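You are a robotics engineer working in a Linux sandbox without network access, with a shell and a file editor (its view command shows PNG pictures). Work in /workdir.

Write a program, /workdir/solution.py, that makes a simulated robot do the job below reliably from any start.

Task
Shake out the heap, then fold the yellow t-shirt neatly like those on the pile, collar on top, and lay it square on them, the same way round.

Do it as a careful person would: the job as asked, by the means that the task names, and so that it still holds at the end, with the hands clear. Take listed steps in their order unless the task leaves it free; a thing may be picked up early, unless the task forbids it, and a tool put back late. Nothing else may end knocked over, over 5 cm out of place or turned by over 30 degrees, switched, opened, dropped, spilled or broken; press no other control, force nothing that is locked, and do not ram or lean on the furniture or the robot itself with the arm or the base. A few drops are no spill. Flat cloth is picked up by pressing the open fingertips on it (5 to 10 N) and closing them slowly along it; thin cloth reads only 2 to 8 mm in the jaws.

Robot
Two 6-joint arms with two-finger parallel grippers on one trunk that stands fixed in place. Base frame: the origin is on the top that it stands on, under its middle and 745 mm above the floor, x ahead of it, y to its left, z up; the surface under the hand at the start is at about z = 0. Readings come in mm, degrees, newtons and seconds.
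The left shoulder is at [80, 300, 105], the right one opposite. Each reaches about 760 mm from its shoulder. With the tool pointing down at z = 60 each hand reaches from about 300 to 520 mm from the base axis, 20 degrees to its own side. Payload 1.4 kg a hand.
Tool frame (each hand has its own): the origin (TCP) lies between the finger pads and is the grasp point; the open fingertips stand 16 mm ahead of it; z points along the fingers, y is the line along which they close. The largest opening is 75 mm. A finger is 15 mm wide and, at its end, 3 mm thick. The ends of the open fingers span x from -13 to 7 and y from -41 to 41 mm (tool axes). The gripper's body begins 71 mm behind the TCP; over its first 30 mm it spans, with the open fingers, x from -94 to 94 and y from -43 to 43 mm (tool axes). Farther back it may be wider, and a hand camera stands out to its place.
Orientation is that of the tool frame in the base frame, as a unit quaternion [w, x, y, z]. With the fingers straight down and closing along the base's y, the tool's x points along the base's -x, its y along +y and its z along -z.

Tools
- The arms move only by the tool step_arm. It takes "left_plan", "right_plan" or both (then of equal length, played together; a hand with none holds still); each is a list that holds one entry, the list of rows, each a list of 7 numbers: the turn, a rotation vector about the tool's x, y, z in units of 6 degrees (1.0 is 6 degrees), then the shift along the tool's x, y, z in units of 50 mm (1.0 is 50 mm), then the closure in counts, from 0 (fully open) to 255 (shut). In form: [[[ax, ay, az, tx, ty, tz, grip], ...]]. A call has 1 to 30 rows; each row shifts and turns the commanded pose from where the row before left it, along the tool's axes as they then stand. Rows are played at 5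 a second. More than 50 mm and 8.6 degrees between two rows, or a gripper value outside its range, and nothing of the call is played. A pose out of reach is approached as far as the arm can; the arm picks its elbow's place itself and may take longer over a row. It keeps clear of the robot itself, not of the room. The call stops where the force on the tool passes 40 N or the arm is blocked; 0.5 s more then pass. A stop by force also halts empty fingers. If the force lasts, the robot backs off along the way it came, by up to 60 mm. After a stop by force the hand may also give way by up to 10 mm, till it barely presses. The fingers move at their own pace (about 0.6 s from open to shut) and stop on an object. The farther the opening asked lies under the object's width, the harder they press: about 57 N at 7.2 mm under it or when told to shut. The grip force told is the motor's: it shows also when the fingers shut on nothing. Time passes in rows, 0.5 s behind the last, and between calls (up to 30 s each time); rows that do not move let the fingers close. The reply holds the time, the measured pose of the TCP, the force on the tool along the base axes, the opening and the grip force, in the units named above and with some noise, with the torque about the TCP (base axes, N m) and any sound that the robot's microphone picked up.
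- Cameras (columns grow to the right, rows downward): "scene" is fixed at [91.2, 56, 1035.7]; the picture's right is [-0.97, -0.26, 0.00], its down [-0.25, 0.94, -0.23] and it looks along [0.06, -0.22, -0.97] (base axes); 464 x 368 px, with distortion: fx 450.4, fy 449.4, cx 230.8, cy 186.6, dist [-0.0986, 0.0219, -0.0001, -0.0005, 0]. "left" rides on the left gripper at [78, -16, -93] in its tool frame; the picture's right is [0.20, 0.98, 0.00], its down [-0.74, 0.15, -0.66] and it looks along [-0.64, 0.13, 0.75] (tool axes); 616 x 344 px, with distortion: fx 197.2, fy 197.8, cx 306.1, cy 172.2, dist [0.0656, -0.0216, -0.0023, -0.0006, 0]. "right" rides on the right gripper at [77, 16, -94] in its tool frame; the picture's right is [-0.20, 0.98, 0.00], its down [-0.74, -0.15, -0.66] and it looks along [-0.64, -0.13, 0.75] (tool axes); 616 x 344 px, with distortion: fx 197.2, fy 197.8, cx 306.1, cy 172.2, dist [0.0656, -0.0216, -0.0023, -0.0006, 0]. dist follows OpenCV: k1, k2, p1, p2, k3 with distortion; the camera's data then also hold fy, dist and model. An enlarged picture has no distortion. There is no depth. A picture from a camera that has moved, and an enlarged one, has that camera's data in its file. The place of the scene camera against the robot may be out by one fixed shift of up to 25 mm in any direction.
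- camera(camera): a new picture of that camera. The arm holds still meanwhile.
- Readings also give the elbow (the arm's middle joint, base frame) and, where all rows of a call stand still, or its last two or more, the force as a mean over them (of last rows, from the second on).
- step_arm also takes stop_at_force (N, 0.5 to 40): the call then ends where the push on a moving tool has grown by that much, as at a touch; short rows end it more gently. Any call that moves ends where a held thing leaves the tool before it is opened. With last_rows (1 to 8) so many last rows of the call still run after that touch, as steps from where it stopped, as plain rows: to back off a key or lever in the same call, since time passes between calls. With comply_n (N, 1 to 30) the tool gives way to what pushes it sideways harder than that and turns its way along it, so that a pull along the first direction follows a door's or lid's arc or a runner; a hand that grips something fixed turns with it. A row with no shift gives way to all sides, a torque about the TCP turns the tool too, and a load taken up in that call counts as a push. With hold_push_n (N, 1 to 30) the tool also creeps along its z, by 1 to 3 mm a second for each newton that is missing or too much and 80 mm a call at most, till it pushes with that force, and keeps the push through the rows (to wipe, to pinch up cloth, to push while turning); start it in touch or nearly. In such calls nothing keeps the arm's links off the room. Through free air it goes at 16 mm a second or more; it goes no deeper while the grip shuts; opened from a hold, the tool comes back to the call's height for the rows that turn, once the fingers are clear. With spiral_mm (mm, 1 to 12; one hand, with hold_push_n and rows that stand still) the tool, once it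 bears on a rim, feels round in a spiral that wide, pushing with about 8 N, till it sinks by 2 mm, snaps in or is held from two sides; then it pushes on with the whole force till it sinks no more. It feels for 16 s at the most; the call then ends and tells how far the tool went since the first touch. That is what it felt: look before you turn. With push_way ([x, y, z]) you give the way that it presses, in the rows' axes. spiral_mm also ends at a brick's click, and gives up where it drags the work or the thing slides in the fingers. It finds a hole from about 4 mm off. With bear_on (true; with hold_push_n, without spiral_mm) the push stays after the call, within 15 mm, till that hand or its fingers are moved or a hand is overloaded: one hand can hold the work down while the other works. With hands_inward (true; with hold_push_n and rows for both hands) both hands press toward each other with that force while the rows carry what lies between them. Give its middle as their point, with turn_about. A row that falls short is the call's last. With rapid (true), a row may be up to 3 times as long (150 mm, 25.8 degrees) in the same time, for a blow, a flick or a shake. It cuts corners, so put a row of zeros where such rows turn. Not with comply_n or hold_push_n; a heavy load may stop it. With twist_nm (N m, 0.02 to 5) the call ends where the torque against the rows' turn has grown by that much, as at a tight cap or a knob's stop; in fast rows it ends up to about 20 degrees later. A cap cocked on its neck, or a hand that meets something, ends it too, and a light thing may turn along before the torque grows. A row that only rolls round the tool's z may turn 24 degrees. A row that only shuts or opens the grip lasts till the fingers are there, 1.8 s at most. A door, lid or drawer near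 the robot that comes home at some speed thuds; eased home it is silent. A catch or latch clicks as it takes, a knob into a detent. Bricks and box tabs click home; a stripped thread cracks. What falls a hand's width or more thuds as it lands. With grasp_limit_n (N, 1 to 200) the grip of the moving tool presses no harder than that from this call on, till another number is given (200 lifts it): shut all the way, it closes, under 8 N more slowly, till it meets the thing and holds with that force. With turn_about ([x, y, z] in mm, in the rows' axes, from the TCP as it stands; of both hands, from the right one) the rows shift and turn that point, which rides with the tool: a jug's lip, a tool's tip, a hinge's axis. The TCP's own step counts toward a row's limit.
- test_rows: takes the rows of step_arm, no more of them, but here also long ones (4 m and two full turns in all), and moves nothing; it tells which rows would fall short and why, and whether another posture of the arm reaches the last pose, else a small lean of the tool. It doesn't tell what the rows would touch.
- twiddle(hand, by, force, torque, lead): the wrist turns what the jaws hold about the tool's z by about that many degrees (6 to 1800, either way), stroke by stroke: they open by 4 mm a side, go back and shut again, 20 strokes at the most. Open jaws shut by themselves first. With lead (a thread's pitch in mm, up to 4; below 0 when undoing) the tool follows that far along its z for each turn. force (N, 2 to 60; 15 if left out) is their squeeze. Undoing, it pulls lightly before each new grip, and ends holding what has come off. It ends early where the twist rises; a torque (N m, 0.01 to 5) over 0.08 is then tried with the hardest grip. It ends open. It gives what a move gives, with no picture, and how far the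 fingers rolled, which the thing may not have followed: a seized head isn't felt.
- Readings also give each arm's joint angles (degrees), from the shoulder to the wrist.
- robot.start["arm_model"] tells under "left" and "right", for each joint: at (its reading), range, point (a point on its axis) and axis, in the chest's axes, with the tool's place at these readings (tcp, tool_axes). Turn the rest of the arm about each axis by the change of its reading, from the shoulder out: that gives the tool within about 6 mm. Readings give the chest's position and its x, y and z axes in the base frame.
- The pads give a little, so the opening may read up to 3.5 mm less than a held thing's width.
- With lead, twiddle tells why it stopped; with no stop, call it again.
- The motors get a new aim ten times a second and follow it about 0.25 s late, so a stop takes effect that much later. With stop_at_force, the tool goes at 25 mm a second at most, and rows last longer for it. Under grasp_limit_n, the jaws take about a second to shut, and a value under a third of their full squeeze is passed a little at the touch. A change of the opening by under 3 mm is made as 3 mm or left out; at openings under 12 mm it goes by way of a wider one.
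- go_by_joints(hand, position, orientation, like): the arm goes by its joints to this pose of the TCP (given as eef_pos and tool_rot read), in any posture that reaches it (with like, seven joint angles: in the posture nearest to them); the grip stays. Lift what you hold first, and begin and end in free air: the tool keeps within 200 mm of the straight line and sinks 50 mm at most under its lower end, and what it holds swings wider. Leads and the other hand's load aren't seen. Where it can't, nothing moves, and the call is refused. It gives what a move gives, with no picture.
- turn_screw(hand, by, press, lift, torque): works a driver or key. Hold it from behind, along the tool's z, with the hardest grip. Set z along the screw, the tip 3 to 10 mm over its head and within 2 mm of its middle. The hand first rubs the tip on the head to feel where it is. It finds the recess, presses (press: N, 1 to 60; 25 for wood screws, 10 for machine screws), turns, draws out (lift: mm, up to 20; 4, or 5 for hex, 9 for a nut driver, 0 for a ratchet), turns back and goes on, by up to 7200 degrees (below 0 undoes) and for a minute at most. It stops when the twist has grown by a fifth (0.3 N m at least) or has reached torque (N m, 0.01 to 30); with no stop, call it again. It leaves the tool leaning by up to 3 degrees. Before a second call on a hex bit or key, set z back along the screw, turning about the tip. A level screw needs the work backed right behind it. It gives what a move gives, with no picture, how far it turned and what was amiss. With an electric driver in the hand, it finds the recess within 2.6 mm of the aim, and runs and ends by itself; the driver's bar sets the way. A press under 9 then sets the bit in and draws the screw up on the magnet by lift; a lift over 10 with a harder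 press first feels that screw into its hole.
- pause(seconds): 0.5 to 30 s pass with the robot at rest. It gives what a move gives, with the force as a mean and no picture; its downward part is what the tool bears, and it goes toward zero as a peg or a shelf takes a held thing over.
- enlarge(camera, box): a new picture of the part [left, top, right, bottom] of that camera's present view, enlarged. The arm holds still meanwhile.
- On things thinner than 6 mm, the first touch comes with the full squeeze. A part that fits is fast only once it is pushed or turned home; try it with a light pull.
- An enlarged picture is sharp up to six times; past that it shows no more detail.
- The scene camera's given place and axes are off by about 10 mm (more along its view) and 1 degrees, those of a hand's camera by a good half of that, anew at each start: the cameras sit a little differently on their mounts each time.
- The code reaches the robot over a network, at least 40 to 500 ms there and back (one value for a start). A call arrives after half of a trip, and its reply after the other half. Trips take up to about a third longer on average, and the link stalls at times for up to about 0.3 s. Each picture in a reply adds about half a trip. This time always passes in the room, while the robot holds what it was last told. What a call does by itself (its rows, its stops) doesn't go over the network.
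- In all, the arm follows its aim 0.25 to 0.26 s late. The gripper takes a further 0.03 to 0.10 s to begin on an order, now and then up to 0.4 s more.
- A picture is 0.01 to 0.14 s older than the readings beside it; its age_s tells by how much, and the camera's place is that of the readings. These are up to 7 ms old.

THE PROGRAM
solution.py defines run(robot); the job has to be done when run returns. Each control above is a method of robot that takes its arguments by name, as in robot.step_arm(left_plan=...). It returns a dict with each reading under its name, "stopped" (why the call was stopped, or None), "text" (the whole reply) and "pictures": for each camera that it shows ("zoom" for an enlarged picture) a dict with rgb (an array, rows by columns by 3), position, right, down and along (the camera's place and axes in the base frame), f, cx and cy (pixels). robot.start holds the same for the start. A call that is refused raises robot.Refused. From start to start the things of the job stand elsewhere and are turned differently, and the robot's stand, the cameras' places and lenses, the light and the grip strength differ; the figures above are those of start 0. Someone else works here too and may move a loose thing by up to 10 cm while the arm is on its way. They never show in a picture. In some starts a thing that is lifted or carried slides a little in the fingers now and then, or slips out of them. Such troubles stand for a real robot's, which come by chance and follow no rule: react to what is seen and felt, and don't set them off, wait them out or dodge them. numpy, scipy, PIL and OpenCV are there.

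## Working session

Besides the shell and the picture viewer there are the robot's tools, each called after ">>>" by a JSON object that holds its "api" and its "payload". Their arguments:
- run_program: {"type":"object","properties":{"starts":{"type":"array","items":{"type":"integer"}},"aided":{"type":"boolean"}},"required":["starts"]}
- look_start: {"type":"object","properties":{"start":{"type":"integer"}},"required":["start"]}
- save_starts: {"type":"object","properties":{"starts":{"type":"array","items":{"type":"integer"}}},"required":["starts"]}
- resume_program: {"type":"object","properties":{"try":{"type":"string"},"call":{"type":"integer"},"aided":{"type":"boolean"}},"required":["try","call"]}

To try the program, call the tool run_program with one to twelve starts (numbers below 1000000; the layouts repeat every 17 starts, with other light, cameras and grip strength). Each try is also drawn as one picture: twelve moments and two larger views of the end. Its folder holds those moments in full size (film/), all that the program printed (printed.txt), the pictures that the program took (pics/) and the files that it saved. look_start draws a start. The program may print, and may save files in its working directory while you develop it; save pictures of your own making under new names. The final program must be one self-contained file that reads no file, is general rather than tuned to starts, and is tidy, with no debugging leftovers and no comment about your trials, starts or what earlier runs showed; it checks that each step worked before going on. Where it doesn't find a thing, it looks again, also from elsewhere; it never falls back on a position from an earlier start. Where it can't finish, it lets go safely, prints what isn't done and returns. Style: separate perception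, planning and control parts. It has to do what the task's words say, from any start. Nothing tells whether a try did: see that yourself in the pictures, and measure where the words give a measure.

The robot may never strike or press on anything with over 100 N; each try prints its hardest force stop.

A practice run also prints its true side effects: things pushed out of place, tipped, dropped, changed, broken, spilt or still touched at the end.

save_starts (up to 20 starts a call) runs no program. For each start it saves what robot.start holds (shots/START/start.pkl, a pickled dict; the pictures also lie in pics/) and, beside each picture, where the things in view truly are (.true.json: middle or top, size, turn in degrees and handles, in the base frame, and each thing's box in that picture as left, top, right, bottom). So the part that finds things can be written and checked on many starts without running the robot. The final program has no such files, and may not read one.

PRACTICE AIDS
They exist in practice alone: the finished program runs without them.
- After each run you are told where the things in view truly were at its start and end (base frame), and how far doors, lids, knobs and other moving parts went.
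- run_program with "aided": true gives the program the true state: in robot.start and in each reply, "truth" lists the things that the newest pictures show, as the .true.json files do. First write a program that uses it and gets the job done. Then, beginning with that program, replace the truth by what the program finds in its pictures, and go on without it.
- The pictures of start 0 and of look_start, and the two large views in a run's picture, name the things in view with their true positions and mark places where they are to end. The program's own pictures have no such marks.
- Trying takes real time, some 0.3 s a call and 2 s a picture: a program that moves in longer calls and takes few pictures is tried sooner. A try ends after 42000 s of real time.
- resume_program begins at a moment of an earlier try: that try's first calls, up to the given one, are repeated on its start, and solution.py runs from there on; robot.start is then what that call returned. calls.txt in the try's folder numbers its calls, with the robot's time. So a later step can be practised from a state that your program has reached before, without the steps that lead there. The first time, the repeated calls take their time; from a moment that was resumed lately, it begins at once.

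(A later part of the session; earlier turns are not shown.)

```bash
cd /workdir; cat src/i_plans.py
```

```text
from c_reach import *
from g_shirt import *
# =============================================================================
# Planning: grips, and the courses along which the cloth is carried
# =============================================================================
# A move is (grip, course); a course lists the fingertips' x, y and z and how far the cloth has been turned.

CORNER_INSET, OVERHANG, STROKE_ROOM, FOLD_SPANS = 15.0, 15.0, 25.0, (135.0, 150.0, 120.0)
RELEASE_LEAN = 45.0
# Row by row as the fingers shut, the shares that are left of a grip's opening, sweep and roll.
CLOSING = np.array([(1, 1, 1), (0.85, 0.6, 0.4), (0.62, 0.35, 0.2), (0.4, 0.15, 0.05), (0.18, 0.03, 0), (0, 0.01, 0), (0, 0, 0)])
ARC = np.array([(0.08, 0.3), (0.3, 0.62), (0.5, 0.7), (0.7, 0.6), (0.92, 0.22), (1.0, 0.0)])


class Bite(NamedTuple):
    """How far in an edge is gripped, how far the hand dips for it, and the least that its layers read in the jaws."""
    depth: float
    dip: float
    gap: float


HEM, FLANK, PACKET = Bite(26, 1.5, 1.7), Bite(22, 2.0, 1.3), Bite(37, 8.5, 4.5)
DOUBLE_HEM, DOUBLE_FLANK = Bite(34, 6.0, 2.9), Bite(30, 4.5, 2.9)


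class Grip:
    """A pinch whose fingertips come down on both sides of `point` and meet there."""
    sweep, dip, roll, skid, gap = 0.0, 0.0, 0.0, 0.0, EMPTY_GAP

    def __init__(self, point, outward, opening=42.0, slack=(-45, 45)):
        self.point, self.outward, self.opening, self.slack = np.asarray(point, float), unit(outward), opening, slack

    def spins(self, hand):
        heading = bearing(self.point - foot(hand))
        return [heading + wrap(bearing(self.outward) + quarter - heading) for quarter in (90, -90)]

    def sense(self, spin):
        return np.sign(direction(spin + 90) @ self.outward)

    def choices(self, cell, hand, spin):
        sense = self.sense(spin)
        return cell.choices(hand, at_height(self.point, 0.0), spin, self.slack, [-sense * (self.dip + self.roll)],
                            stroke=(sense * self.sweep, sense * self.roll))

    def widening(self, closed):
        """How much farther the fingers must open to pass the edge when the pinch ends in this pose."""
        return obliquity(closed[3] - bearing(self.outward) - 90) if self.sweep else 1.0

    def width(self, closed):
        return min(self.opening * self.widening(closed), OPEN)

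    def closing(self, closed, more_dip=0.0):
        """The poses from where the open fingers come down to where they are shut."""
        sense, sweep = self.sense(closed[3]), self.sweep * self.widening(closed)
        cants = (self.dip + more_dip + self.roll * (1 - CLOSING[:, 2:])) / self.widening(closed)
        poses = stroked(np.tile(closed, (len(CLOSING), 1)), sense * sweep * CLOSING[:, 1:2], sense * (self.dip + self.roll - cants))
        poses[:, :2] -= self.skid * (closed[4:] @ direction(closed[3])) * direction(closed[3])
        return poses + sweep * np.radians(cants[0]) * CLOSING[:, :1] * UP


class Scoop(Grip):
    """A grip that takes all layers at an edge: one finger holds them down, the other sweeps in along the table.

    The hand dips towards the sweeping finger, and rolls farther that way as friction bends the wrist back.
    """
    roll, run_up = 6.0, 11.0

    def __init__(self, edge, outward, bite, slack=(-36, 36)):
        super().__init__(edge - bite.depth * unit(outward), outward, bite.depth + self.run_up, slack)
        self.sweep, self.dip, self.gap = self.opening / 2, bite.dip, bite.gap


class SlantScoop(Scoop):
    """A scoop that meets its edge aslant, and so must allow for the mm that the fingertips skid for each degree of tilt."""
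    run_up, skid = 17.0, 0.25


def by_hand(grips):
    return dict(zip(SIDE, sorted(grips, key=lambda grip: -grip.point[1])))


def tip_grips(cloth, skirt, askew):
    """Pairs of grips at the tips of the outline, the likeliest to be the cuffs first.

    On a heap those are the outermost sharp tips. A shirt that was held `askew`, by a cuff and the opposite corner of the
    hem, lies with its other cuff farthest ahead.
    """
    tips = cloth.tips(45)
    if len(tips) < 2:
        raise Setback("the shirt shows no tips to hold it by")
    sharp = np.array([point for point, _, _ in tips[:max(sum(share < 0.345 for _, _, share in tips), 2)]])
    wanted = sharp[[sharp[:, 1].argmax(), sharp[:, 1].argmin()]]
    if skirt:
        wanted = skirt.place(CUFF * [[1, 1], [1, -1]])
    elif askew:
        far = max((point for point, _, _ in tips), key=lambda point: point[0])
        wanted = [far, max(wanted, key=lambda point: np.linalg.norm(point - far))]
    pairs = [pair for pair in itertools.combinations(tips, 2) if np.linalg.norm(pair[0][0] - pair[1][0]) > 120]
    pairs.sort(key=lambda pair: cdist(wanted, [pair[0][0], pair[1][0]]).min(1).sum())
    return [by_hand(Grip(point - 11 * outward, outward) for point, outward, _ in pair) for pair in pairs[:5]]


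def corner_grip(cloth, frame, side, slack):
    """A grip at a corner of the hem; `slack` is how far the hand may turn towards and away from the flank."""
    corner, down, aside = frame.place([0, side * HALF_WIDTH]), frame.way([-1, 0]), frame.way([0, side])
    near = [tip for tip, _, _ in cloth.tips(25) if np.linalg.norm(tip - corner) < 28]
    corner = near[0] if near else cloth.edge(corner, unit(down + aside))
    flank = cloth.edge(corner - 22 * down, aside, 3.0)
    return Scoop(cloth.edge(flank - 12 * aside, down, 3.0), down, HEM, side * np.array(slack))


def hem_grips(cloth, frame, slack):
    return dict(zip(SIDE, (corner_grip(cloth, frame, side, slack) for side in ((1, -1) if abs(frame.heading) < 120 else (-1, 1)))))


def flank_grips(cloth, frame, side):
    """Grips at both ends of a flank: at the hem and under the sleeve."""
    outward = frame.way([0, side])
    edge = cloth.edge(frame.place([225, side * HALF_WIDTH]), outward, 4.0, 30.0)
    return corner_grip(cloth, frame, side, (45, -45)), Scoop(edge, outward, HEM, (-45, 45))


def fold_line_grips(cloth, frame, side, inset):
    """Grips at the hem and at the shoulder, on the line along which that side is folded."""
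    up = frame.way([1, 0])
    hem = cloth.edge(frame.place([0, side * HEM_FOLD]), -up, 3.0)
    shoulder = cloth.edge(frame.place([407, side * (SIDE_FOLD + 10)]), up, 3.0)
    return Scoop(hem, -up, HEM._replace(depth=21)), Grip(shoulder - inset * up, frame.way([-0.35, side]))


def fold_edge_grips(cloth, frame, side, slack):
    """Grips at both ends of a side's fold; the hands may turn by `slack`."""
    outward, hem = frame.way([0, side]), frame.local(cloth.edge(frame.place([0, side * (HEM_FOLD - 20)]), frame.way([-1, 0])))[0]
    edges = [cloth.edge(frame.place([u, side * fold_line(u)]), outward, 5.0, 30.0) for u in (hem + 13, 380)]
    return by_hand(Scoop(edge, outward, DOUBLE_FLANK, (-slack, slack)) for edge in edges)


def crosswise(frame):
    return abs(frame.heading) > 45


def fold_over(grip, target, z):
    """The move that carries a grip over the line halfway to its target."""
    share, rise = ARC.T[:, :, None]
    way = target - grip.point
    return grip, np.hstack([grip.point + share * way, rise * np.linalg.norm(way) / 2 + share * z, 0 * share])


def side_fold(cloth, frame, side):
    """The moves that fold in what lies beyond one side's fold line, at the sleeve and nearest to the hem."""
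    (u, v), outward, moves = (frame.local(cloth.outline) * [1, side]).T, frame.way([0, side]), []
    beyond = v - fold_line(u)
    for upper in (True, False):
        zone = u > CROSS_FOLD + 15 if upper else u < CROSS_FOLD - 45
        overhang = beyond[zone].max(initial=0)
        if overhang > OVERHANG + 5 * (not upper):
            tip = u[zone & (beyond > overhang - min(40, 0.4 * overhang))]
            at = min((tip.min() + tip.max()) / 2, np.inf if upper else tip.min() + 22)
            edge = cloth.edge(frame.place([at, side * (fold_line(at) + overhang)]), outward)
            grip = Scoop(edge, outward, FLANK._replace(depth=np.clip(0.35 * overhang, FLANK.depth, 27)))
            held = frame.local(grip.point)
            line = min(fold_line(at) + (7 if upper else -3), side * held[1] - 14)
            ahead = (15 if crosswise(frame) else -13) * upper
            moves.append(fold_over(grip, frame.place([held[0] + ahead, 2 * side * line - held[1]]), 13.0))
    return moves


def flanks(cloth, frame, u):
    """The v of both edges of a shirt whose sides are folded in."""
    edges = frame.local([cloth.edge(frame.place([u, side * fold_line(u)]), frame.way([0, side])) for side in (1, -1)])
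    return np.clip(abs(edges[:, 1]), fold_line(u) - 8, fold_line(u) + 14) * [1, -1]


def end_grip(frame, edge, bite, slack):
    """A grip on one side of the folded shirt's lower end; the hand may turn by `slack` to make room for the other."""
    return Scoop(edge, frame.way([-1, 0]), bite, np.sign(frame.local(edge)[1]) * np.array([27, -slack]))


def flank_grip(cloth, frame, side):
    """A grip near the hem that sweeps in aslant over the folded flank."""
    edge = cloth.edge(frame.place([22, side * HEM_FOLD]), frame.way([0, side]), 4.0, 30.0)
    return SlantScoop(edge, frame.way([-1, side]), DOUBLE_FLANK, side * np.array([9, -18]))


def cross_folds(cloth, frame):
    """Pairs of moves that lay the hem over to the shoulders and draw it taut, the best for the shirt's heading first."""
    places = flanks(cloth, frame, 35.0) - [CORNER_INSET, -CORNER_INSET]
    at_hem = [end_grip(frame, cloth.edge(frame.place([0, v]), frame.way([-1, 0])), DOUBLE_HEM, 63) for v in places]
    options = [(at_hem, 7.0, 412.0), ([flank_grip(cloth, frame, side) for side in (1, -1)], 8.0, 402.0)]
    for grips, spread, hem in options[::-1 if crosswise(frame) else 1]:
        held = frame.local([grip.point for grip in grips])
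        half = np.ptp(held[:, 1]) / 2 + spread
        yield [fold_over(grip, frame.place([hem - u, side * half]), 17.0) for grip, u, side in zip(grips, held[:, 0], (1, -1))]


def stacking(cloth, frame, pile, span):
    """The moves that lift the folded shirt by its fold and lay it on the pile, its other face up."""
    middle, places = flanks(cloth, frame, CROSS_FOLD + 45).mean(), (span / 2, -span / 2)
    fold = frame.local([cloth.edge(frame.place([CROSS_FOLD, middle + v]), frame.way([-1, 0])) for v in places])[:, 0].mean()
    held, turn = fold + PACKET.depth, wrap(pile.heading + 180 - frame.heading)
    drop, end = LENGTH - held, held + (CROSS_FOLD - fold) / 2 - 9
    lift = [(*frame.place([held + ahead, middle]), z, 0) for ahead, z in ((8, 35), (55, 125), (80, PILE_TOP + drop + 12))]
    lay = [(*pile.place([end + ahead, 0]), PILE_TOP + z, turn)
           for ahead, z in ((drop + 30, drop + 12), (drop + 26, drop - 38), (0.63 * drop, 0.52 * drop), (50, 50), (0, 18))]
    course = np.vstack([lift, np.linspace(lift[-1], lay[0], 5)[1:-1], lay])
    return [(end_grip(frame, frame.place([fold, middle + v]), PACKET, 45),
             course + [(*turned([0, v], frame.heading + angle), 0, 0) for angle in course[:, 3]]) for v in places]


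def sequence(*stages):
    return {hand: [stage[hand] for stage in stages] for hand in stages[0]}


def pinches(cell, now, grips):
    """For each way round of the hands, the poses in which they can make their grips, as (cost, poses), cheapest first."""
    ways = [[(hand, grip.choices(cell, hand, spin)) for spin in grip.spins(hand)] for hand, grip in grips.items()]
    return [cell.matches(dict(choices), now) for choices in itertools.product(*ways)]


def approach(cell, now, poses, height=135.0):
    """Legs that bring the hands to a little above these poses."""
    for rise in (60, 40):
        up = cell.rows({**now, **poses}, {hand: [p + rise * UP] for hand, p in poses.items()}, (), 80, 20)
        legs = up and cell.route(now, {hand: up[hand][-1] for hand in poses}, height)
        if legs:
            return legs
    raise NoWay(f"no clear path for the {' and '.join(poses)} hand")


def along_course(hand, closed, end, course):
    """Poses along a course, changing evenly from the one at the pinch to the one at its end."""
    travel = np.cumsum(np.linalg.norm(np.diff(np.vstack([closed[:3], course[:, :3]]), axis=0), axis=1))
    total, poses = course[-1, 3], []
    for (*point, turn), share in zip(course[:-1], travel / travel[-1]):
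        heading = bearing(point[:2] - foot(hand))
        spin = (1 - share) * (closed[3] + turn) + share * (end[3] + turn - total)
        lean = (1 - share) * turned(closed[4:], turn) + share * turned(end[4:], turn - total)
        poses.append([*point, np.clip(spin, heading - 104, heading + 104), *lean])
    return np.vstack([on_tips(poses), end])


def leaving(held, way, opening, climb):
    """The poses of a hand that has opened towards one side, has stroked on that way, climbing, and has risen."""
    closing = tool_axes(held)[:, 1]
    ahead = np.r_[np.sign(closing[:2] @ way) * closing[:2], np.zeros(4)]
    return held + opening * (np.c_[[0.5, 0.96, 1.08]] * ahead + abs(closing[2]) / 2 * UP) + np.c_[[1 + climb / 2, 1.5 + climb, 46]] * UP


def corrected(path, grip, course, held):
    """A path that ends where the cloth belongs which is really held, rather than the grip's point."""
    miss, way = np.clip(held - grip.point, -11, 11), unit(course[0, :2] - grip.point)
    shift = np.linspace(miss, turned(miss - 2 * (miss @ way) * way, course[-1, 3]), len(path))
    return path + np.pad(shift, ((0, 0), (0, 4)))


def landings(cell, hand, grip, closed, course):
    """The choices of poses in which to let go at the end of a course: the mirror image of the pinch is best."""
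    *tip, turn = course[-1]
    back = unit(grip.point - course[0, :2])
    sense, skew = grip.sense(closed[3]), round(2 * wrap(closed[3] - bearing(back) - 90, 180))
    lean = closed[4:] + (RELEASE_LEAN - closed[4:] @ back) * back
    return cell.choices(hand, np.array(tip), closed[3] + turn - skew, (min(skew, 0) - 27, max(skew, 0) + 27),
                        sense * np.array([48, 34, 18, 0, -18, -36]), turned(lean, turn), (-sense * STROKE_ROOM, 0.0))


def carries(cell, now, moves, pace):
    """Ways to make one move, or two at once, best first, as (grips, poses at the pinch, paths, courses) by hand."""
    options = []
    for hands in itertools.permutations(SIDE, len(moves)):
        grips, courses = (dict(zip(hands, part)) for part in zip(*moves))
        for found in pinches(cell, now, grips):
            for cost, closed in found[:21:20]:
                choices = {hand: landings(cell, hand, grips[hand], closed[hand], courses[hand]) for hand in hands}
                options += [(cost + more, grips, courses, closed, end) for more, end in cell.matches(choices, now)[:1]]
    for cost, grips, courses, closed, end in sorted(options, key=lambda option: option[0])[:4]:
        keys = {hand: along_course(hand, closed[hand], end[hand], courses[hand]) for hand in grips}
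        paths = cell.rows({**now, **closed}, keys, [-1], pace, 15)
        cell.last_cost = cost  # DEV
        if paths:
            yield grips, closed, paths, courses


# =============================================================================
# Planning: holding the shirt up and laying it out
# =============================================================================

HANG_HEIGHT = 455.0


class Lay(NamedTuple):
    """How cloth that hangs `length` from the hands is laid out; y and slant count towards the pile's side."""
    length: float
    x: float
    y: float
    stroke: float
    slant: float = 0.0
    shakes: int = 0
    sweep: float = 50.0
    pace: float = 55.0
    widest: float = 0.0


BY_CUFFS = Lay(280, 220, 20, stroke=120, shakes=2, pace=70, widest=490)
BY_HEM = Lay(400, 175, 0, stroke=170, slant=5.0)
BY_FLANK = Lay(330, 200, 10, stroke=170)
BY_FOLD_LINE = Lay(228, 243, 8, stroke=150, sweep=180)
BY_FOLD = Lay(200, 248, 10, stroke=170, sweep=190)


def holding(hand, xy, z, spin, under_shelf):
    """A pose for holding cloth: the higher and farther out it is, the more the tool leans."""
    heading, radius = bearing(xy - foot(hand)), np.linalg.norm(xy - foot(hand))
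    lean = np.interp(z, [0, 140, 330, 460], [np.interp(radius, [160, 280, 520, 650], [-12, 16, 16, 45]), 45, 85, 100])
    if under_shelf:
        heading = np.interp(z, [200, 400], [heading, SIDE[hand] * np.interp(xy[1] * SIDE[hand], [-50, 120], [-15, 20])])
    roll = np.interp(z, [100, 350], [100, 70 if under_shelf else 103])
    return on_tips([*xy, z, heading + np.clip(spin - heading, -roll, roll), *(lean * direction(heading))])


class Hang:
    """Both hands holding the cloth, their fingertips `span` apart."""

    def __init__(self, cell, span, spins):
        self.cell, self.span, self.spins = cell, span, spins

    def pair(self, middle, z, turn=0.0):
        return {hand: holding(hand, middle + side * self.span / 2 * direction(90 + turn), z, self.spins[hand] + turn,
                              side != self.cell.open_side) for hand, side in SIDE.items()}

    def aside(self, widest=0.0):
        """The y of the hands' middle that keeps them from under the shelf."""
        return self.cell.open_side * max(widest / 2 - 118, self.span / 2 - 110)

    def aloft(self, x, z, widest=0.0):
        return self.pair([x, self.aside(widest)], z)

    def laying(self, now, lay):
        """Paths that shake the cloth, lower its edge to the table, and lay it out by drawing the hands back."""
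        side = self.cell.open_side
        shaking = [self.aloft(575, z) for z in (max(lay.length, 370), 460) * lay.shakes]
        for more, inward in ((0, 0), (15, 0), (15, 15), (30, 15), (50, 25), (80, 35)):
            x, stages = lay.x + more, []
            for ahead, z in ((620, max(lay.length + 35, 400)), (620, lay.length + 14), (620 - lay.sweep, lay.length - 18),
                             (min(x + 200, 770 - lay.sweep - 0.85 * lay.length), 158), (x + 55, 42), (x, 4)):
                y = lay.y - inward + (ahead - x) * np.tan(np.radians(lay.slant))
                y = max(y, side * self.aside()) if z > 295 else y
                stages.append(self.pair([ahead, side * y], z, side * lay.slant))
            paths = self.cell.rows(now, sequence(*shaking, *stages), (), [120] * len(shaking) + [25, 40, 35] + [lay.pace] * 3, 24)
            if paths:
                return paths
        raise Setback("no way to lay the shirt down")


def draping(cell, now, hand):
    """A path that draws cloth which hangs from one hand across the middle of the table, towards that hand's side."""
    side = SIDE[hand]
    for top in (300, 220, 150):
        keys = [holding(hand, np.array([x, y * side]), z, now[hand][3], side != cell.open_side)
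                for x, y, z in ((400, 60, top), (360, -110, top), (340, 120, 130), (340, 250, 6))]
        paths = cell.rows(now, {hand: keys}, (), 60, 20)
        if paths:
            return paths
    raise NoWay("no way to lay the shirt down")


def lifts(cell, now, grips, widest):
    """Ways to hold the cloth up by two grips, best first, as (grips, poses at the pinch, paths, hang)."""
    between = grips["left"].point - grips["right"].point
    middle, turn = grips["left"].point - between / 2, wrap(90 - bearing(between))
    options = []
    for found in pinches(cell, now, grips):
        ranked = []
        for cost, closed in found:
            spins = {hand: np.clip(closed[hand][3] + turn, -35 * side - 85, -35 * side + 85) for hand, side in SIDE.items()}
            ranked.append((cost + sum(((spins[hand] - closed[hand][3] - turn) / 60)**2 for hand in SIDE), closed, spins))
        options += sorted(ranked, key=lambda option: option[0])[:25:8]
    for _, closed, spins in sorted(options, key=lambda option: option[0])[:8]:
        hang = Hang(cell, max(np.linalg.norm(between) + (-15 if widest else 10), 180), spins)
        raised = {hand: p + 55 * UP for hand, p in closed.items()}
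        for x, z in ((480, 255), (410, 145)):
            places = np.linspace([*middle, 55, -turn], [x, middle[1] / 2, z, -turn / 3], 2 + int(abs(turn) / 40))[1:]
            stages = [hang.pair(place[:2], *place[2:]) for place in places]
            paths = cell.rows(closed, sequence(raised, *stages, hang.aloft(535, 330), hang.aloft(565, HANG_HEIGHT, widest)),
                              (), 85, 22)
            if paths:
                yield grips, closed, paths, hang


# =============================================================================
# Planning: poses for looking and for being seen
# =============================================================================

PILE_RADIUS = 150.0


def park_pose(hand):
    return pose([450.0, 310.0 * SIDE[hand]], 120.0, 0.0, 68.0)


def showing_pose(cell, hand, tip, lean_bearing, camera, other):
    """A pose that shows the fingertips to the camera past the gripper's body, or None."""
    heading = bearing(tip[:2] - foot(hand))
    grid = np.array([(heading + spin, heading + way, size) for spin in range(-90, 91, 30) for way in range(-160, 161, 20)
                     for size in range(30, 81, 8)])
    poses = on_tips(np.c_[np.tile(tip, (len(grid), 1)), grid[:, 0], (grid[:, 2] * direction(grid[:, 1])).T])
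    sight = np.einsum("nij,i->nj", tool_axes(poses), unit(camera - tip))
    clear = np.degrees(np.arccos(-sight[:, 2])) > np.where(sight[:, 0] < -0.2, 62, 50)
    lowest = (cell.obstacle(hand, poses)[0][:, 3:8, 2] - BALL_RADII[3:8]).min(1)
    fine = clear & (lowest > tip[2] + 25) & (cell.strain(hand, poses, other) < 0.5)
    fine &= cell.strain(hand, poses - 65 * UP, other) < 0.5
    cost = grid[:, 2] / 20 + abs(grid[:, 1] - heading - lean_bearing) / 50 + abs(grid[:, 0] - heading) / 120
    return poses[fine][cost[fine].argmin()] if fine.any() else None


def camera_angles(cell, hand, poses, points):
    """For each pose, the lines from the hand's camera to the points, and how far down and aside they lie in its view."""
    sights = points - cell.obstacle(hand, poses)[0][:, None, CAMERA_BALL]
    x, y, z = np.moveaxis(sights @ tool_axes(poses), -1, 0)
    return sights, np.degrees(np.arctan2(0.2 * SIDE[hand] * y - x, z)), np.degrees(np.arctan2(abs(y), np.hypot(x, z)))


def viewing_poses(cell, hand, point, radius, other):
    """Poses in which the hand's camera has a circle in view beyond the fingertips, the steepest view first."""
    heading = bearing(point - foot(hand))
    grid = np.reshape(np.meshgrid(range(-150, 101, 50), range(-150, 151, 50), (170, 230, 290, 350), range(-90, 91, 45),
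                                  range(0, 61, 15), range(-30, 31, 15)), (6, -1)).T
    poses = np.c_[point + turned(grid[:, :2], heading), grid[:, 2], heading + grid[:, 3], turned(grid[:, 4:], heading)]
    poses = poses[cell.strain(hand, poses, other) < 0.2]
    sights, down, aside = camera_angles(cell, hand, poses, at_height(point + radius * direction(np.arange(0, 360, 45)).T, PILE_TOP))
    beyond = np.maximum.reduce([2 * (2 - down), down - 42, aside - 44, 0 * down]).max(1)
    middle = sights.mean(1)
    return poses[np.argsort(np.hypot(*middle[:, :2].T) / -middle[:, 2] + beyond / 8)][:30:3]


def survey_poses(cell, hand, now, points, outward, count):
    """A tour of poses, as unlike as can be, from which the hand's camera looks down on a corner of the shirt's edge."""
    poses = np.random.default_rng(0).uniform([130, -220, 80, -105, -45, -45], [570, 360, 190, 105, 45, 45], (8000, 6))
    poses[:, 1] *= SIDE[hand]
    poses[:, 3] += np.degrees(np.arctan2(*(poses[:, :2] - foot(hand)).T[::-1]))
    poses = poses[cell.strain(hand, poses, cell.obstacle(OTHER[hand], now[OTHER[hand]])) == 0]
    sights, down, aside = camera_angles(cell, hand, poses, points)
    shown = (down > 2) & (down < np.where(aside > 28, 75, 35)) & (aside < 52)
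    shown &= np.linalg.norm(sights, axis=-1) < -2.2 * sights[..., 2]
    worth = np.linalg.eigvalsh(np.einsum("np,pi,pj->nij", shown, outward[:, :2], outward[:, :2])) @ [1.0, 0.1]
    poses = poses[np.argsort(-worth)[:np.clip((worth > 12).sum(), 60, 300)]]
    angles = joint_angles(hand, poses[:, :3], tool_axes(poses))[0]
    apart, chosen, tour = cdist(angles, angles), [0], [0]
    while len(chosen) < count:
        chosen.append(apart[chosen].min(0).argmax())
    while len(tour) < count:
        tour.append(min(set(chosen) - set(tour), key=apart[tour[-1]].item))
    return poses[tour]


# =============================================================================
# Planning: sliding the pile
# =============================================================================

BOARD, GYRATION = np.array([270.0, 220.0]), 115.0
STAND_OFF, PUSH_CANT, PUSH_LENGTH, PUSH_LAG = 35.0, 24.0, 190.0, 8.0


def pile_places(cloth, pile):
    """Places beside the folded shirt to which the pile could be slid, best first."""
    side = np.sign(pile.place(FOLDED_MIDDLE)[1] - cloth.centre[1])
    heading = pile.heading - np.clip(wrap(pile.heading + 4, 180), -24, 24)
    corners = FOLDED_MIDDLE + BOARD / 2 * [[1, 1], [1, -1], [-1, 1], [-1, -1]]
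    for turn, ahead, room in itertools.product((0, 15, -15), (0, 30, -30), (15, 50)):
        x = 390 + 25 * direction(heading)[0] + ahead
        breadth = abs(Frame([x, 0], heading + turn, FOLDED_MIDDLE).place(corners)[:, 1]).max()
        yield Frame([x, side * ((cloth.outline[:, 1] * side).max() + breadth + room)], heading + turn, FOLDED_MIDDLE)


def slide_corner(start, goal):
    """Where the pile's middle turns on its way round the front of the arm's foot."""
    ends = [frame.place(FOLDED_MIDDLE) for frame in (start, goal)]
    outer = max(ends, key=lambda point: abs(point[1]))
    return np.array([np.clip(290.0, outer[0], max(ends[0][0], ends[1][0])), outer[1]])


def gliding(cell, hand, tips, spins, cants):
    """Poses that take the fingertips through these points, one pose a row, in the easiest of several ways.

    Each way has its own list of spins, one for each point, and its own cant.
    """
    options = []
    for way, cant in zip(spins, cants):
        found = [cell.choices(hand, tip, spin, cants=[cant]) for tip, spin in zip(tips, way)]
        if all(len(poses) for poses, _ in found):
            options.append((sum(costs[0] for _, costs in found), np.array([poses[0, 0] for poses, _ in found])))
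    if not options:
        raise NoWay("no way to slide the pile")
    keys = min(options, key=lambda option: option[0])[1]
    rows = np.r_[0, np.cumsum(spacing({hand: keys}, 15.0, 5.0) + 1e-6)]
    ticks = np.r_[0.0, 0.08, 0.16, 0.28, 0.5, np.linspace(min(1, rows[-1]), rows[-1], 1 + int(rows[-1]))]
    return resample(keys, np.interp(ticks, rows, range(len(keys))))


def dragging(cell, hand, start, goal):
    """Poses that press on the pile's middle and take it from one frame to another."""
    first, corner, last = start.place(FOLDED_MIDDLE), slide_corner(start, goal), goal.place(FOLDED_MIDDLE)
    travel = np.r_[0, np.cumsum(np.linalg.norm(np.diff([first, corner, last], axis=0), axis=1) + 1e-6)]
    shares = np.linspace(0, 1, 2 + int(travel[-1] / 45))
    points = resample(np.array([first, corner, last]), np.interp(shares * travel[-1], travel, range(3)))
    spins = bearing(points.mean(0) - foot(hand)) + np.c_[-60:61:30] + (shares - 0.5) * wrap(goal.heading - start.heading)
    return gliding(cell, hand, at_height(points, PILE_TOP), spins, np.zeros(5))


def heading_after(heading, lever, shift):
    """The board's heading once a fingertip at that lever from its middle has pushed it by `shift`."""
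    for _ in range(12):
        heading += np.degrees(turned(lever, heading + 90) @ shift / 12 / (GYRATION**2 + lever @ lever))
    return heading


def pushing(cell, hand, pile, middle, heading):
    """Poses that push the board by its edge towards a place and heading, the way they push, and where that leaves the pile."""
    way = turned(middle - pile.place(FOLDED_MIDDLE), -pile.heading)
    side = 90 * round(bearing(way) / 90)
    inward, length = direction(side), np.linalg.norm(way)
    length /= np.ceil(length / PUSH_LENGTH)
    goal = Frame(pile.place(FOLDED_MIDDLE + length * direction(np.clip(bearing(way), side - 25, side + 25))),
                 pile.heading + np.clip(wrap(heading - pile.heading), -length / 9, length / 9), FOLDED_MIDDLE)
    contacts = FOLDED_MIDDLE - inward * BOARD / 2 + np.c_[-72:73:4] * direction(side + 90)
    contact = min(contacts, key=lambda contact: abs(
        heading_after(pile.heading, contact - FOLDED_MIDDLE, goal.place(contact) - pile.place(contact)) - goal.heading))
    points = np.vstack([pile.place(contact - STAND_OFF * inward), np.linspace(pile.place(contact), goal.place(contact + PUSH_LAG * inward), 4)])
    headings = side + np.r_[pile.heading, np.linspace(pile.heading, goal.heading, 4)]
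    arm = bearing(points.mean(0) - foot(hand))
    spins = [headings - headings[2] + arm + wrap(headings[2] + quarter - arm) for quarter in (-90, 90)]
    return gliding(cell, hand, at_height(points, 0.0), spins, (PUSH_CANT, -PUSH_CANT)), goal.way(inward), goal
```

```bash
cd /workdir; cat src/h_moves.py src/e_arms.py; cat tmp/m1.py; cat src/resume.py
```

```text
from f_station import *
# =============================================================================
# Control: handling the cloth and the pile
# =============================================================================

PILE_PRESS, TABLE_PRESS, STUCK = 25.0, 3.0, 14.0


def stiffness(hand, point):
    """How many newtons the fingertips press for each mm that they are aimed below the table."""
    return np.interp(np.linalg.norm(point[:2] - foot(hand)), [170, 260, 350, 450, 560], [4.5, 2.8, 2.4, 1.8, 1.0])


class Handler:
    """Pinches cloth, and hangs, lays and carries it; slides the pile."""

    def __init__(self, station):
        self.station, self.arms, self.cell = station, station.arms, station.cell
        self.alarmed = False

    def press(self, poses, force, opening=None):
        """Sets the fingertips down at these poses, pressing with about that force."""
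        arms, stiff = self.arms, {hand: stiffness(hand, p) for hand, p in poses.items()}
        paths = {hand: np.vstack([arms.now[hand], (arms.now[hand] + p) / 2, p + np.c_[[14, 5, 2 - force / stiff[hand]]] * UP])
                 for hand, p in poses.items()}
        for _ in range(4):
            with contextlib.suppress(Bumped):
                arms.play(paths, opening)
            amiss = {hand: force - arms.force(hand)[2] for hand in poses}
            paths = {hand: arms.now[hand] - np.c_[[0, min(0.8 * lack / stiff[hand], 6)]] * UP
                     for hand, lack in amiss.items() if not -5 < lack < 3.5}
            if not paths:
                return

    def hover(self, poses, opening, height=135.0):
        """Brings the hands over these poses."""
        for paths in approach(self.cell, self.arms.now, poses, height):
            self.arms.play(paths, opening)

    def lag(self, hand, grip):
        """How far the fingertips trail their aim in the direction of the grip's sweep, as a shift that would make up for it."""
        aim = self.arms.now[hand]
        inward = -grip.sense(aim[3]) * direction(aim[3] + 90)
        return (tips_of(aim) - tips_of(self.arms.measured(hand)))[:2] @ inward, np.r_[inward, np.zeros(4)]

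    def shut(self, grips, paths, opening):
        """Shuts the fingers along the paths; where the sweeping one sticks to the table, it is eased until it slides."""
        arms, scoops = self.arms, [hand for hand in paths if grips[hand].sweep]
        paths = {hand: path - path[0] + arms.now[hand] for hand, path in paths.items()}
        before = {hand: self.lag(hand, grips[hand])[0] for hand in scoops}
        arms.play({hand: path[:3] for hand, path in paths.items()}, {hand: opening[hand] * CLOSING[1:3, 0] for hand in paths})
        for _ in range(3):
            easing = {}
            for hand in scoops:
                lag, inward = self.lag(hand, grips[hand])
                short = lag - before[hand] - (arms.now[hand] - paths[hand][2]) @ inward
                self.station.robot.note('mid', hand, round(before[hand], 1), round(lag, 1), 'short', round(short, 1), arms.force(hand), arms.gap(hand))  # DEV
                if short > STUCK:
                    rise = 0.35 * max(arms.force(hand)[2], 6) / stiffness(hand, arms.now[hand])
                    easing[hand] = arms.now[hand] + np.c_[[0, 0.7, 1]] * rise * UP + np.c_[[0, 0, 0.4]] * short * inward
            if not easing:
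                break
            arms.play(easing)
        fade = np.linspace(1, [0, 0, 0.5, 0, 0, 0], len(CLOSING) - 2)
        arms.play({hand: path[2:] + fade * (arms.now[hand] - path[2]) for hand, path in paths.items()},
                  {hand: opening[hand] * CLOSING[3:, 0] for hand in paths})

    def pinch(self, grips, closed):
        """Closes the fingers along the table; a hand that gets too few layers tries once more, farther in."""
        arms, hands = self.arms, list(grips)
        paths = {hand: grip.closing(closed[hand]) for hand, grip in grips.items()}
        opening = {hand: grip.width(closed[hand]) for hand, grip in grips.items()}
        middle = np.mean([grip.point for grip in grips.values()], 0)
        for force in (11.0, 13.0):
            landing = {hand: paths[hand][0] for hand in hands}
            if force > 11:
                arms.grip({hand: max(arms.gap(hand), 12.0) for hand in hands})
                self.station.rise(hands, 25.0)
                self.hover(landing, opening, 0.0)
            self.press(landing, force)
            with contextlib.suppress(Bumped):
                self.shut(grips, {hand: paths[hand] for hand in hands}, opening)
            for hand in hands:
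                grip, lag = grips[hand], self.lag(hand, grips[hand])[0]
                self.station.robot.note('pinched', hand, type(grip).__name__, round(grip.opening), 'lag', round(lag, 1), 'gap', arms.gap(hand), tips_of(arms.measured(hand)) - np.r_[grip.point, 0])  # DEV
                inward = 4 * unit(middle - grip.point) - 5 * grip.outward
                more_dip = np.clip((12 - lag) / 4, -2.5, 2.5) * (grip.dip > 0)
                paths[hand] = grip.closing(closed[hand] + np.r_[inward, np.zeros(4)], more_dip)
                opening[hand] += 12.0
            hands = [hand for hand in hands if not arms.holds(hand) or arms.gap(hand) < grips[hand].gap]
            if not hands:
                return
        if any(not arms.holds(hand) or arms.gap(hand) < 0.6 * grips[hand].gap for hand in hands):
            self.let_go({hand: grip.outward for hand, grip in grips.items()})
            raise Missed("the fingers did not catch the cloth")

    def take(self, ways, cloth):
        """Makes the pinch of the first of these ways that the hands can get to, and gives that way."""
        for way in ways:
            grips, closed = way[:2]
            try:
                self.hover({hand: grip.closing(closed[hand])[0] for hand, grip in grips.items()},
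                           {hand: grip.width(closed[hand]) for hand, grip in grips.items()})
            except NoWay:
                continue
            self.alarmed = not self.alarmed and cloth.has_left(TableMap([self.station.scene()]))
            if self.alarmed:
                raise Missed("the shirt has been moved")
            self.station.robot.note('take', closed, {h: p[-1] for h, p in way[2].items()})  # DEV
            self.pinch(grips, closed)
            self.station.robot.probe('pinched', closed)  # DEV
            return way
        raise NoWay("the hands cannot get to the cloth")

    def let_go(self, ways, climb=0.0):
        """Opens the fingers so that only the one on the given side moves, strokes the cloth down that way, and lifts them."""
        arms = self.arms
        slipped = [arms.gap(hand) for hand in ways]  # DEV
        self.station.robot.probe('held', ways, True)  # DEV
        for opening in (48, 34, 20, 8):
            keys = {hand: leaving(arms.now[hand], way, opening, climb) for hand, way in ways.items()}
            opened = {hand: np.linspace(arms.now[hand], poses[0], 4) for hand, poses in keys.items()}
            paths = self.cell.rows({**arms.now, **{hand: poses[0] for hand, poses in keys.items()}},
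                                   {hand: poses[1:] for hand, poses in keys.items()}, (), 22.0, 20.0)
            if paths and self.cell.worst_strain(arms.now, opened) < 1.3:
                break
        arms.play(opened, {hand: max(opening, 30) * np.array([0.4, 0.75, 1.0]) + arms.gap(hand) for hand in ways})
        self.station.robot.note('opened', opening, slipped)  # DEV
        self.station.robot.probe('opened', ways)  # DEV
        if paths:
            arms.play(paths)
        else:
            self.station.rise(ways)

    def put_down(self):
        """Lowers what the hands may still hold, and lets go of it."""
        arms = self.arms
        hands = list(filter(arms.holds, SIDE))
        if not hands:
            return
        with contextlib.suppress(NoWay, Slipped):
            if len(hands) == 1 and arms.now[hands[0]][2] > 150:
                self.station.park([OTHER[hands[0]]])
                arms.play(draping(self.cell, arms.now, hands[0]))
        with contextlib.suppress(Slipped):
            self.station.rise(hands, min(PILE_TOP + 50 - min(arms.now[hand][2] for hand in hands), -1.0))
        arms.grip({hand: 40.0 for hand in hands})
        self.station.rise(hands)

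    def carry(self, options, cloth, pace=45.0, climb=0.0):
        """Makes the first set of simultaneous moves that can be made; if the cloth slips, it is taken back to where it lay."""
        grips, _, paths, courses = self.take((way for moves in options for way in carries(self.cell, self.arms.now, moves, pace)), cloth)
        better = {hand: corrected(path, grips[hand], courses[hand], tips_of(self.arms.measured(hand))[:2]) for hand, path in paths.items()}
        for share in (1.0, 0.5):
            blend = {hand: path + share * (better[hand] - path) for hand, path in paths.items()}
            if self.cell.worst_strain(self.arms.now, blend) < 1.5:
                paths = blend
                self.station.robot.note('corrected', share, {h: (better[h] - p)[-1, :2] for h, p in paths.items()})  # DEV
                break
        try:
            self.arms.play(paths)
        except (Slipped, Bumped) as trouble:
            with contextlib.suppress(Slipped, Bumped):
                self.arms.play(self.arms.way_back)
            self.let_go({hand: grip.outward for hand, grip in grips.items()})
            raise Missed(trouble)
        self.let_go({hand: unit(course[-1, :2] - course[-2, :2]) for hand, course in courses.items()}, climb)

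    def stretch(self, hang, widest):
        """Draws the raised hands apart until the cloth is taut."""
        hang.span = widest
        self.arms.move(sequence(hang.aloft(565, HANG_HEIGHT)), pace=10, stop_at_force=7)
        left, right = (tips_of(self.arms.measured(hand)) for hand in SIDE)
        hang.span = np.linalg.norm(left - right) - 12

    def shake_out(self, pairs, cloth, lay):
        """Holds the cloth up by the first pair of grips that can be made, shakes it and lays it out."""
        ways = (way for grips in pairs for way in lifts(self.cell, self.arms.now, grips, lay.widest))
        _, _, paths, hang = self.take(ways, cloth)
        try:
            self.arms.play(paths)
            if lay.widest:
                self.stretch(hang, lay.widest)
            self.station.robot.note('span', hang.span)  # DEV
            self.arms.play(hang.laying(self.arms.now, lay))
        except Slipped:
            self.put_down()
            raise
        self.let_go({hand: direction(lay.stroke * side) for hand, side in SIDE.items()})

    def drag(self, hand, path):
        """Presses the open fingers on the pile and takes it along the path, making up for the arm's give; tells where it got to."""
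        arms = self.arms
        self.hover({hand: path[0]}, {hand: OPEN}, 190.0)
        with contextlib.suppress(Bumped):
            arms.play({hand: np.linspace(arms.now[hand], path[0], 4)})
            arms.play({hand: np.vstack([np.tile(path[0], (7, 1)), path])}, hold_push_n=PILE_PRESS)
            for _ in range(2):
                lag = path[-1, :2] - arms.measured(hand)[:2]
                if np.linalg.norm(lag) > 10:
                    self.push_by(hand, lag)
            self.push_by(hand, arms.measured(hand)[:2] - arms.now[hand][:2])
        reached = tips_of(arms.measured(hand))[:2]
        self.station.rise([hand], 65.0)
        arms.settle(hand)
        return reached

    def push_by(self, hand, shift):
        shares = np.linspace(0, 1, 2 + int(np.linalg.norm(shift) / 15))[:, None]
        self.arms.play({hand: self.arms.now[hand] + shares * np.r_[shift, np.zeros(4)]}, hold_push_n=PILE_PRESS)

    def push(self, hand, path, way):
        """Slides the shut fingertips along the table, and takes them back from what they have pushed before they rise."""
        arms = self.arms
        self.hover({hand: path[0] + 70 * UP}, {hand: 0.0}, 190.0)
        self.press({hand: path[0]}, TABLE_PRESS + 1)
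        self.station.robot.note('down', tips_of(arms.measured(hand)), arms.force(hand))  # DEV
        with contextlib.suppress(Bumped):
            arms.play({hand: path - path[0] + arms.now[hand]}, hold_push_n=TABLE_PRESS)
        self.station.robot.note('pushed', tips_of(arms.measured(hand)), tips_of(path[-1]), arms.measured(hand)[3:], path[-1, 3:], arms.force(hand))  # DEV
        self.station.robot.probe('pushed', [hand])  # DEV
        arms.play({hand: arms.now[hand] + np.c_[[0, 15, 35, 45]] * np.r_[-way, 0.4, 0, 0, 0]})
        self.station.rise([hand], 100.0)
        arms.settle(hand)
from c_reach import *
# =============================================================================
# Control: the arms
# =============================================================================


class Arms:
    """Keeps the commanded poses of both hands and plays planned paths."""

    def __init__(self, robot):
        self.robot = robot
        self.cell = Cell()
        self.reading = robot.start
        self.aim = {hand: self.read(hand) for hand in SIDE}
        self.now = {hand: self.true_pose(hand, self.aim[hand], 0.0) for hand in SIDE}
        self.opening = {hand: OPEN for hand in SIDE}
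        self.way_back = {}

    def read(self, hand):
        """The TCP and the tool's axes as the motors tell them."""
        return (np.array(self.reading[hand + "_eef_pos"]),
                Rotation.from_quat(self.reading[hand + "_tool_rot"], scalar_first=True).as_matrix())

    def true_pose(self, hand, tool, near_spin):
        return pose_from_axes(*offset_tool(hand, *tool, self.cell.offsets[hand]), near_spin)

    def measured(self, hand):
        return self.true_pose(hand, self.read(hand), self.now[hand][3])

    def set_offsets(self, offsets):
        self.cell.offsets = offsets
        self.now = {hand: self.true_pose(hand, self.aim[hand], self.now[hand][3]) for hand in SIDE}

    def gap(self, hand):
        return self.reading[hand + "_finger_gap"]

    def holds(self, hand):
        return self.opening[hand] == 0 and self.gap(hand) >= EMPTY_GAP

    def force(self, hand):
        return np.array(self.reading[hand + "_contact_force"])

    def move(self, keys, pace=70.0, firm=(), opening=None, turn_pace=20.0, **options):
        """Moves the hands through their key poses, `pace` mm a row."""
        paths = self.cell.rows(self.now, keys, firm, pace, turn_pace)
        if paths is None:
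            raise NoWay(f"no clear path for the {' and '.join(keys)} hand")
        self.play(paths, opening, **options)

    def play(self, paths, opening=None, **options):
        """Plays paths that begin at the present poses; `opening` gives a hand one opening, or one a row."""
        count = len(next(iter(paths.values()))) - 1
        gaps = {hand: np.broadcast_to((opening or {}).get(hand, self.opening[hand]), count) for hand in paths}
        done, restarts, holding = 0, 0, list(filter(self.holds, paths))
        while done < count:
            part = {hand: np.vstack([self.now[hand], path[done + 1:done + 25]]) for hand, path in paths.items()}
            played, trouble = self.send(part, {hand: gaps[hand][done:done + 24] for hand in paths}, options)
            done += played
            self.way_back = {hand: np.vstack([self.now[hand], path[max(done - 1, 0)::-1]]) for hand, path in paths.items()}
            if any(self.opening[hand] == 0 and not self.holds(hand) for hand in holding):
                raise Slipped("the shirt slipped from the fingers")
            if trouble and "left the tool" in trouble and restarts < 5:
                restarts += 1
            elif trouble and "stop_at_force" in options:
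                return
            elif trouble and "out of reach" in trouble and restarts < 5:
                restarts, done = restarts + 1, done + 1
            elif trouble:
                raise (Bumped if "force" in trouble else Setback)(trouble)

    def send(self, paths, gaps, options):
        """One call of step_arm: gives the number of rows that were played in full, and what cut it short."""
        cuts = np.ceil(spacing(paths, 140.0, 18.0) * 0.8 + 1e-6)
        for path in paths.values():
            turns = Rotation.from_matrix(tool_axes(path))
            cuts = np.maximum.reduce([cuts, np.ceil(np.degrees((turns[:-1].inv() * turns[1:]).magnitude()) / 23.5),
                                      np.ceil(np.linalg.norm(np.diff(path[:, :3], axis=0), axis=1) / 140.0)])
        cuts = cuts[np.cumsum(cuts) <= 30]
        ticks = np.interp(np.arange(cuts.sum() + 1), np.r_[0, np.cumsum(cuts)], np.arange(len(cuts) + 1))
        rows, aims = {}, {}
        for hand, path in paths.items():
            path = resample(path, ticks)
            points, axes = offset_tool(hand, path[:, :3], tool_axes(path), -self.cell.offsets[hand])
            points[0], axes[0] = self.aim[hand]
            aims[hand], turns = (points[-1], axes[-1]), Rotation.from_matrix(axes)
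            rows[hand] = np.c_[(turns[:-1].inv() * turns[1:]).as_rotvec(degrees=True) / 6.0,
                               turns[:-1].inv().apply(np.diff(points, axis=0)) / 50.0,
                               np.round(255 * (1 - np.clip(gaps[hand][ticks[:-1].astype(int)] / OPEN, 0, 1)))]
        every = np.vstack(list(rows.values()))
        if np.linalg.norm(every[:, :3], axis=1).max() > 1.42 or np.linalg.norm(every[:, 3:6], axis=1).max() > 0.99:
            options = dict(options, rapid=True)
        self.reading = self.robot.step_arm(**{hand + "_plan": [part.tolist()] for hand, part in rows.items()}, **options)
        short = [line for line in self.reading["text"].splitlines() if "out of reach" in line]
        trouble = self.reading["stopped"] or (short[0] if short else None)
        played = len(cuts)
        if trouble:
            row = re.search(r"row (\d+)", trouble)
            played = int(ticks[min(int(row.group(1)), len(ticks) - 1) - 1]) if row else played - 1
        for hand, path in paths.items():
            self.aim[hand] = self.read(hand) if trouble else aims[hand]
            self.now[hand] = self.measured(hand) if trouble else path[played].copy()
            self.opening[hand] = float(gaps[hand][min(played, len(cuts) - 1)])
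        return played, trouble

    def grip(self, opening, **options):
        self.play({hand: np.tile(self.now[hand], (2, 1)) for hand in opening}, opening, **options)

    def settle(self, hand):
        """Sets the robot's aim to the pose kept here, from which it has crept while pushing."""
        tcp, axes = self.aim[hand]
        try:
            self.reading = self.robot.go_by_joints(
                hand=hand, position=tcp.tolist(), orientation=Rotation.from_matrix(axes).as_quat(scalar_first=True).tolist(),
                like=self.reading[hand + "_joint angles"])
        except self.robot.Refused as refusal:
            self.robot.note('refused', refusal)  # DEV
            self.aim[hand] = (self.read(hand)[0], axes)
            self.now[hand] = self.true_pose(hand, self.aim[hand], self.now[hand][3])
from lm import *
from i_plans import *
homes={0:(345,-627,195),1:(385,-597,199),2:(316,-535,157),5:(309,-489,179),13:(403,-598,150),3:(102,536,-2),6:(190,568,31),7:(180,666,21),9:(55,583,-14),10:(104,604,-2)}
for s,(x,y,a) in homes.items():
    C=Cell(); C.open_side=g=np.sign(y); h='left' if g>0 else 'right'; H=Frame([x,y],a,FOLDED_MIDDLE); P=Frame([420,135] if g>0 else [385,-235],a-np.clip(wrap(a+4,180),-24,24),FOLDED_MIDDLE); o=[]
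    for _ in range(6):
        m=P.place(FOLDED_MIDDLE)
        if np.linalg.norm(m-[x,y])<22: break
        goal=np.array([x,y]) if abs(m[1])>abs(y)-45 else slide_corner(H,P)
        try: path,way,P=pushing(C,h,P,goal,a)
        except NoWay: o.append('NOWAY'); break
        tl=[round(p[4:]@direction(p[3])) for p in path[[0,-1]]]
        o.append(f"{P.place(FOLDED_MIDDLE).round()} {P.heading:.0f} spin{path[0,3]:.0f} tilt{tl} st{C.strain(h,path).max():.1f}|")
    print(s,*o)
import j_job
from j_job import *
from dev import *
def revive(robot,run,call,side):
    """a Job in the state of an earlier try"""
    robot.start=dict(robot.start); robot.start['pictures']=robot.camera(camera='scene')['pictures']
    J=Job(robot); robot.job(J); J.cell.open_side=side; J.pile_hand='left' if side>0 else 'right'
    st=[k for k in stream(f'/workdir/runs/{run}/keep.pkl') if k[1]=='state' and k[0]<=call][-1]
    J.station.calibration.adopt(st[3]); J.arms.set_offsets(J.station.calibration.offsets)
    for h in SIDE: J.arms.settle(h)
    return J
def true(robot):
    robot.camera(camera='scene'); T={t['name'][:8]:t for t in robot.truth}
    y,p,b=T['yellow t'],T['folded p'],T['shirt bo']
    return f"pink {p['centre'][:2]} {p['yaw']} board-p {np.subtract(b['centre'],p['centre'])[:2]} yellow-p {np.subtract(y['centre'],p['centre'])[:2]} neck-p {np.subtract(y['neck'],p['centre'])[:2]} own-p {(np.array(y['own_corners'])-p['centre'])[:,:2].astype(int).tolist()} top {y['top_z']}"
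```

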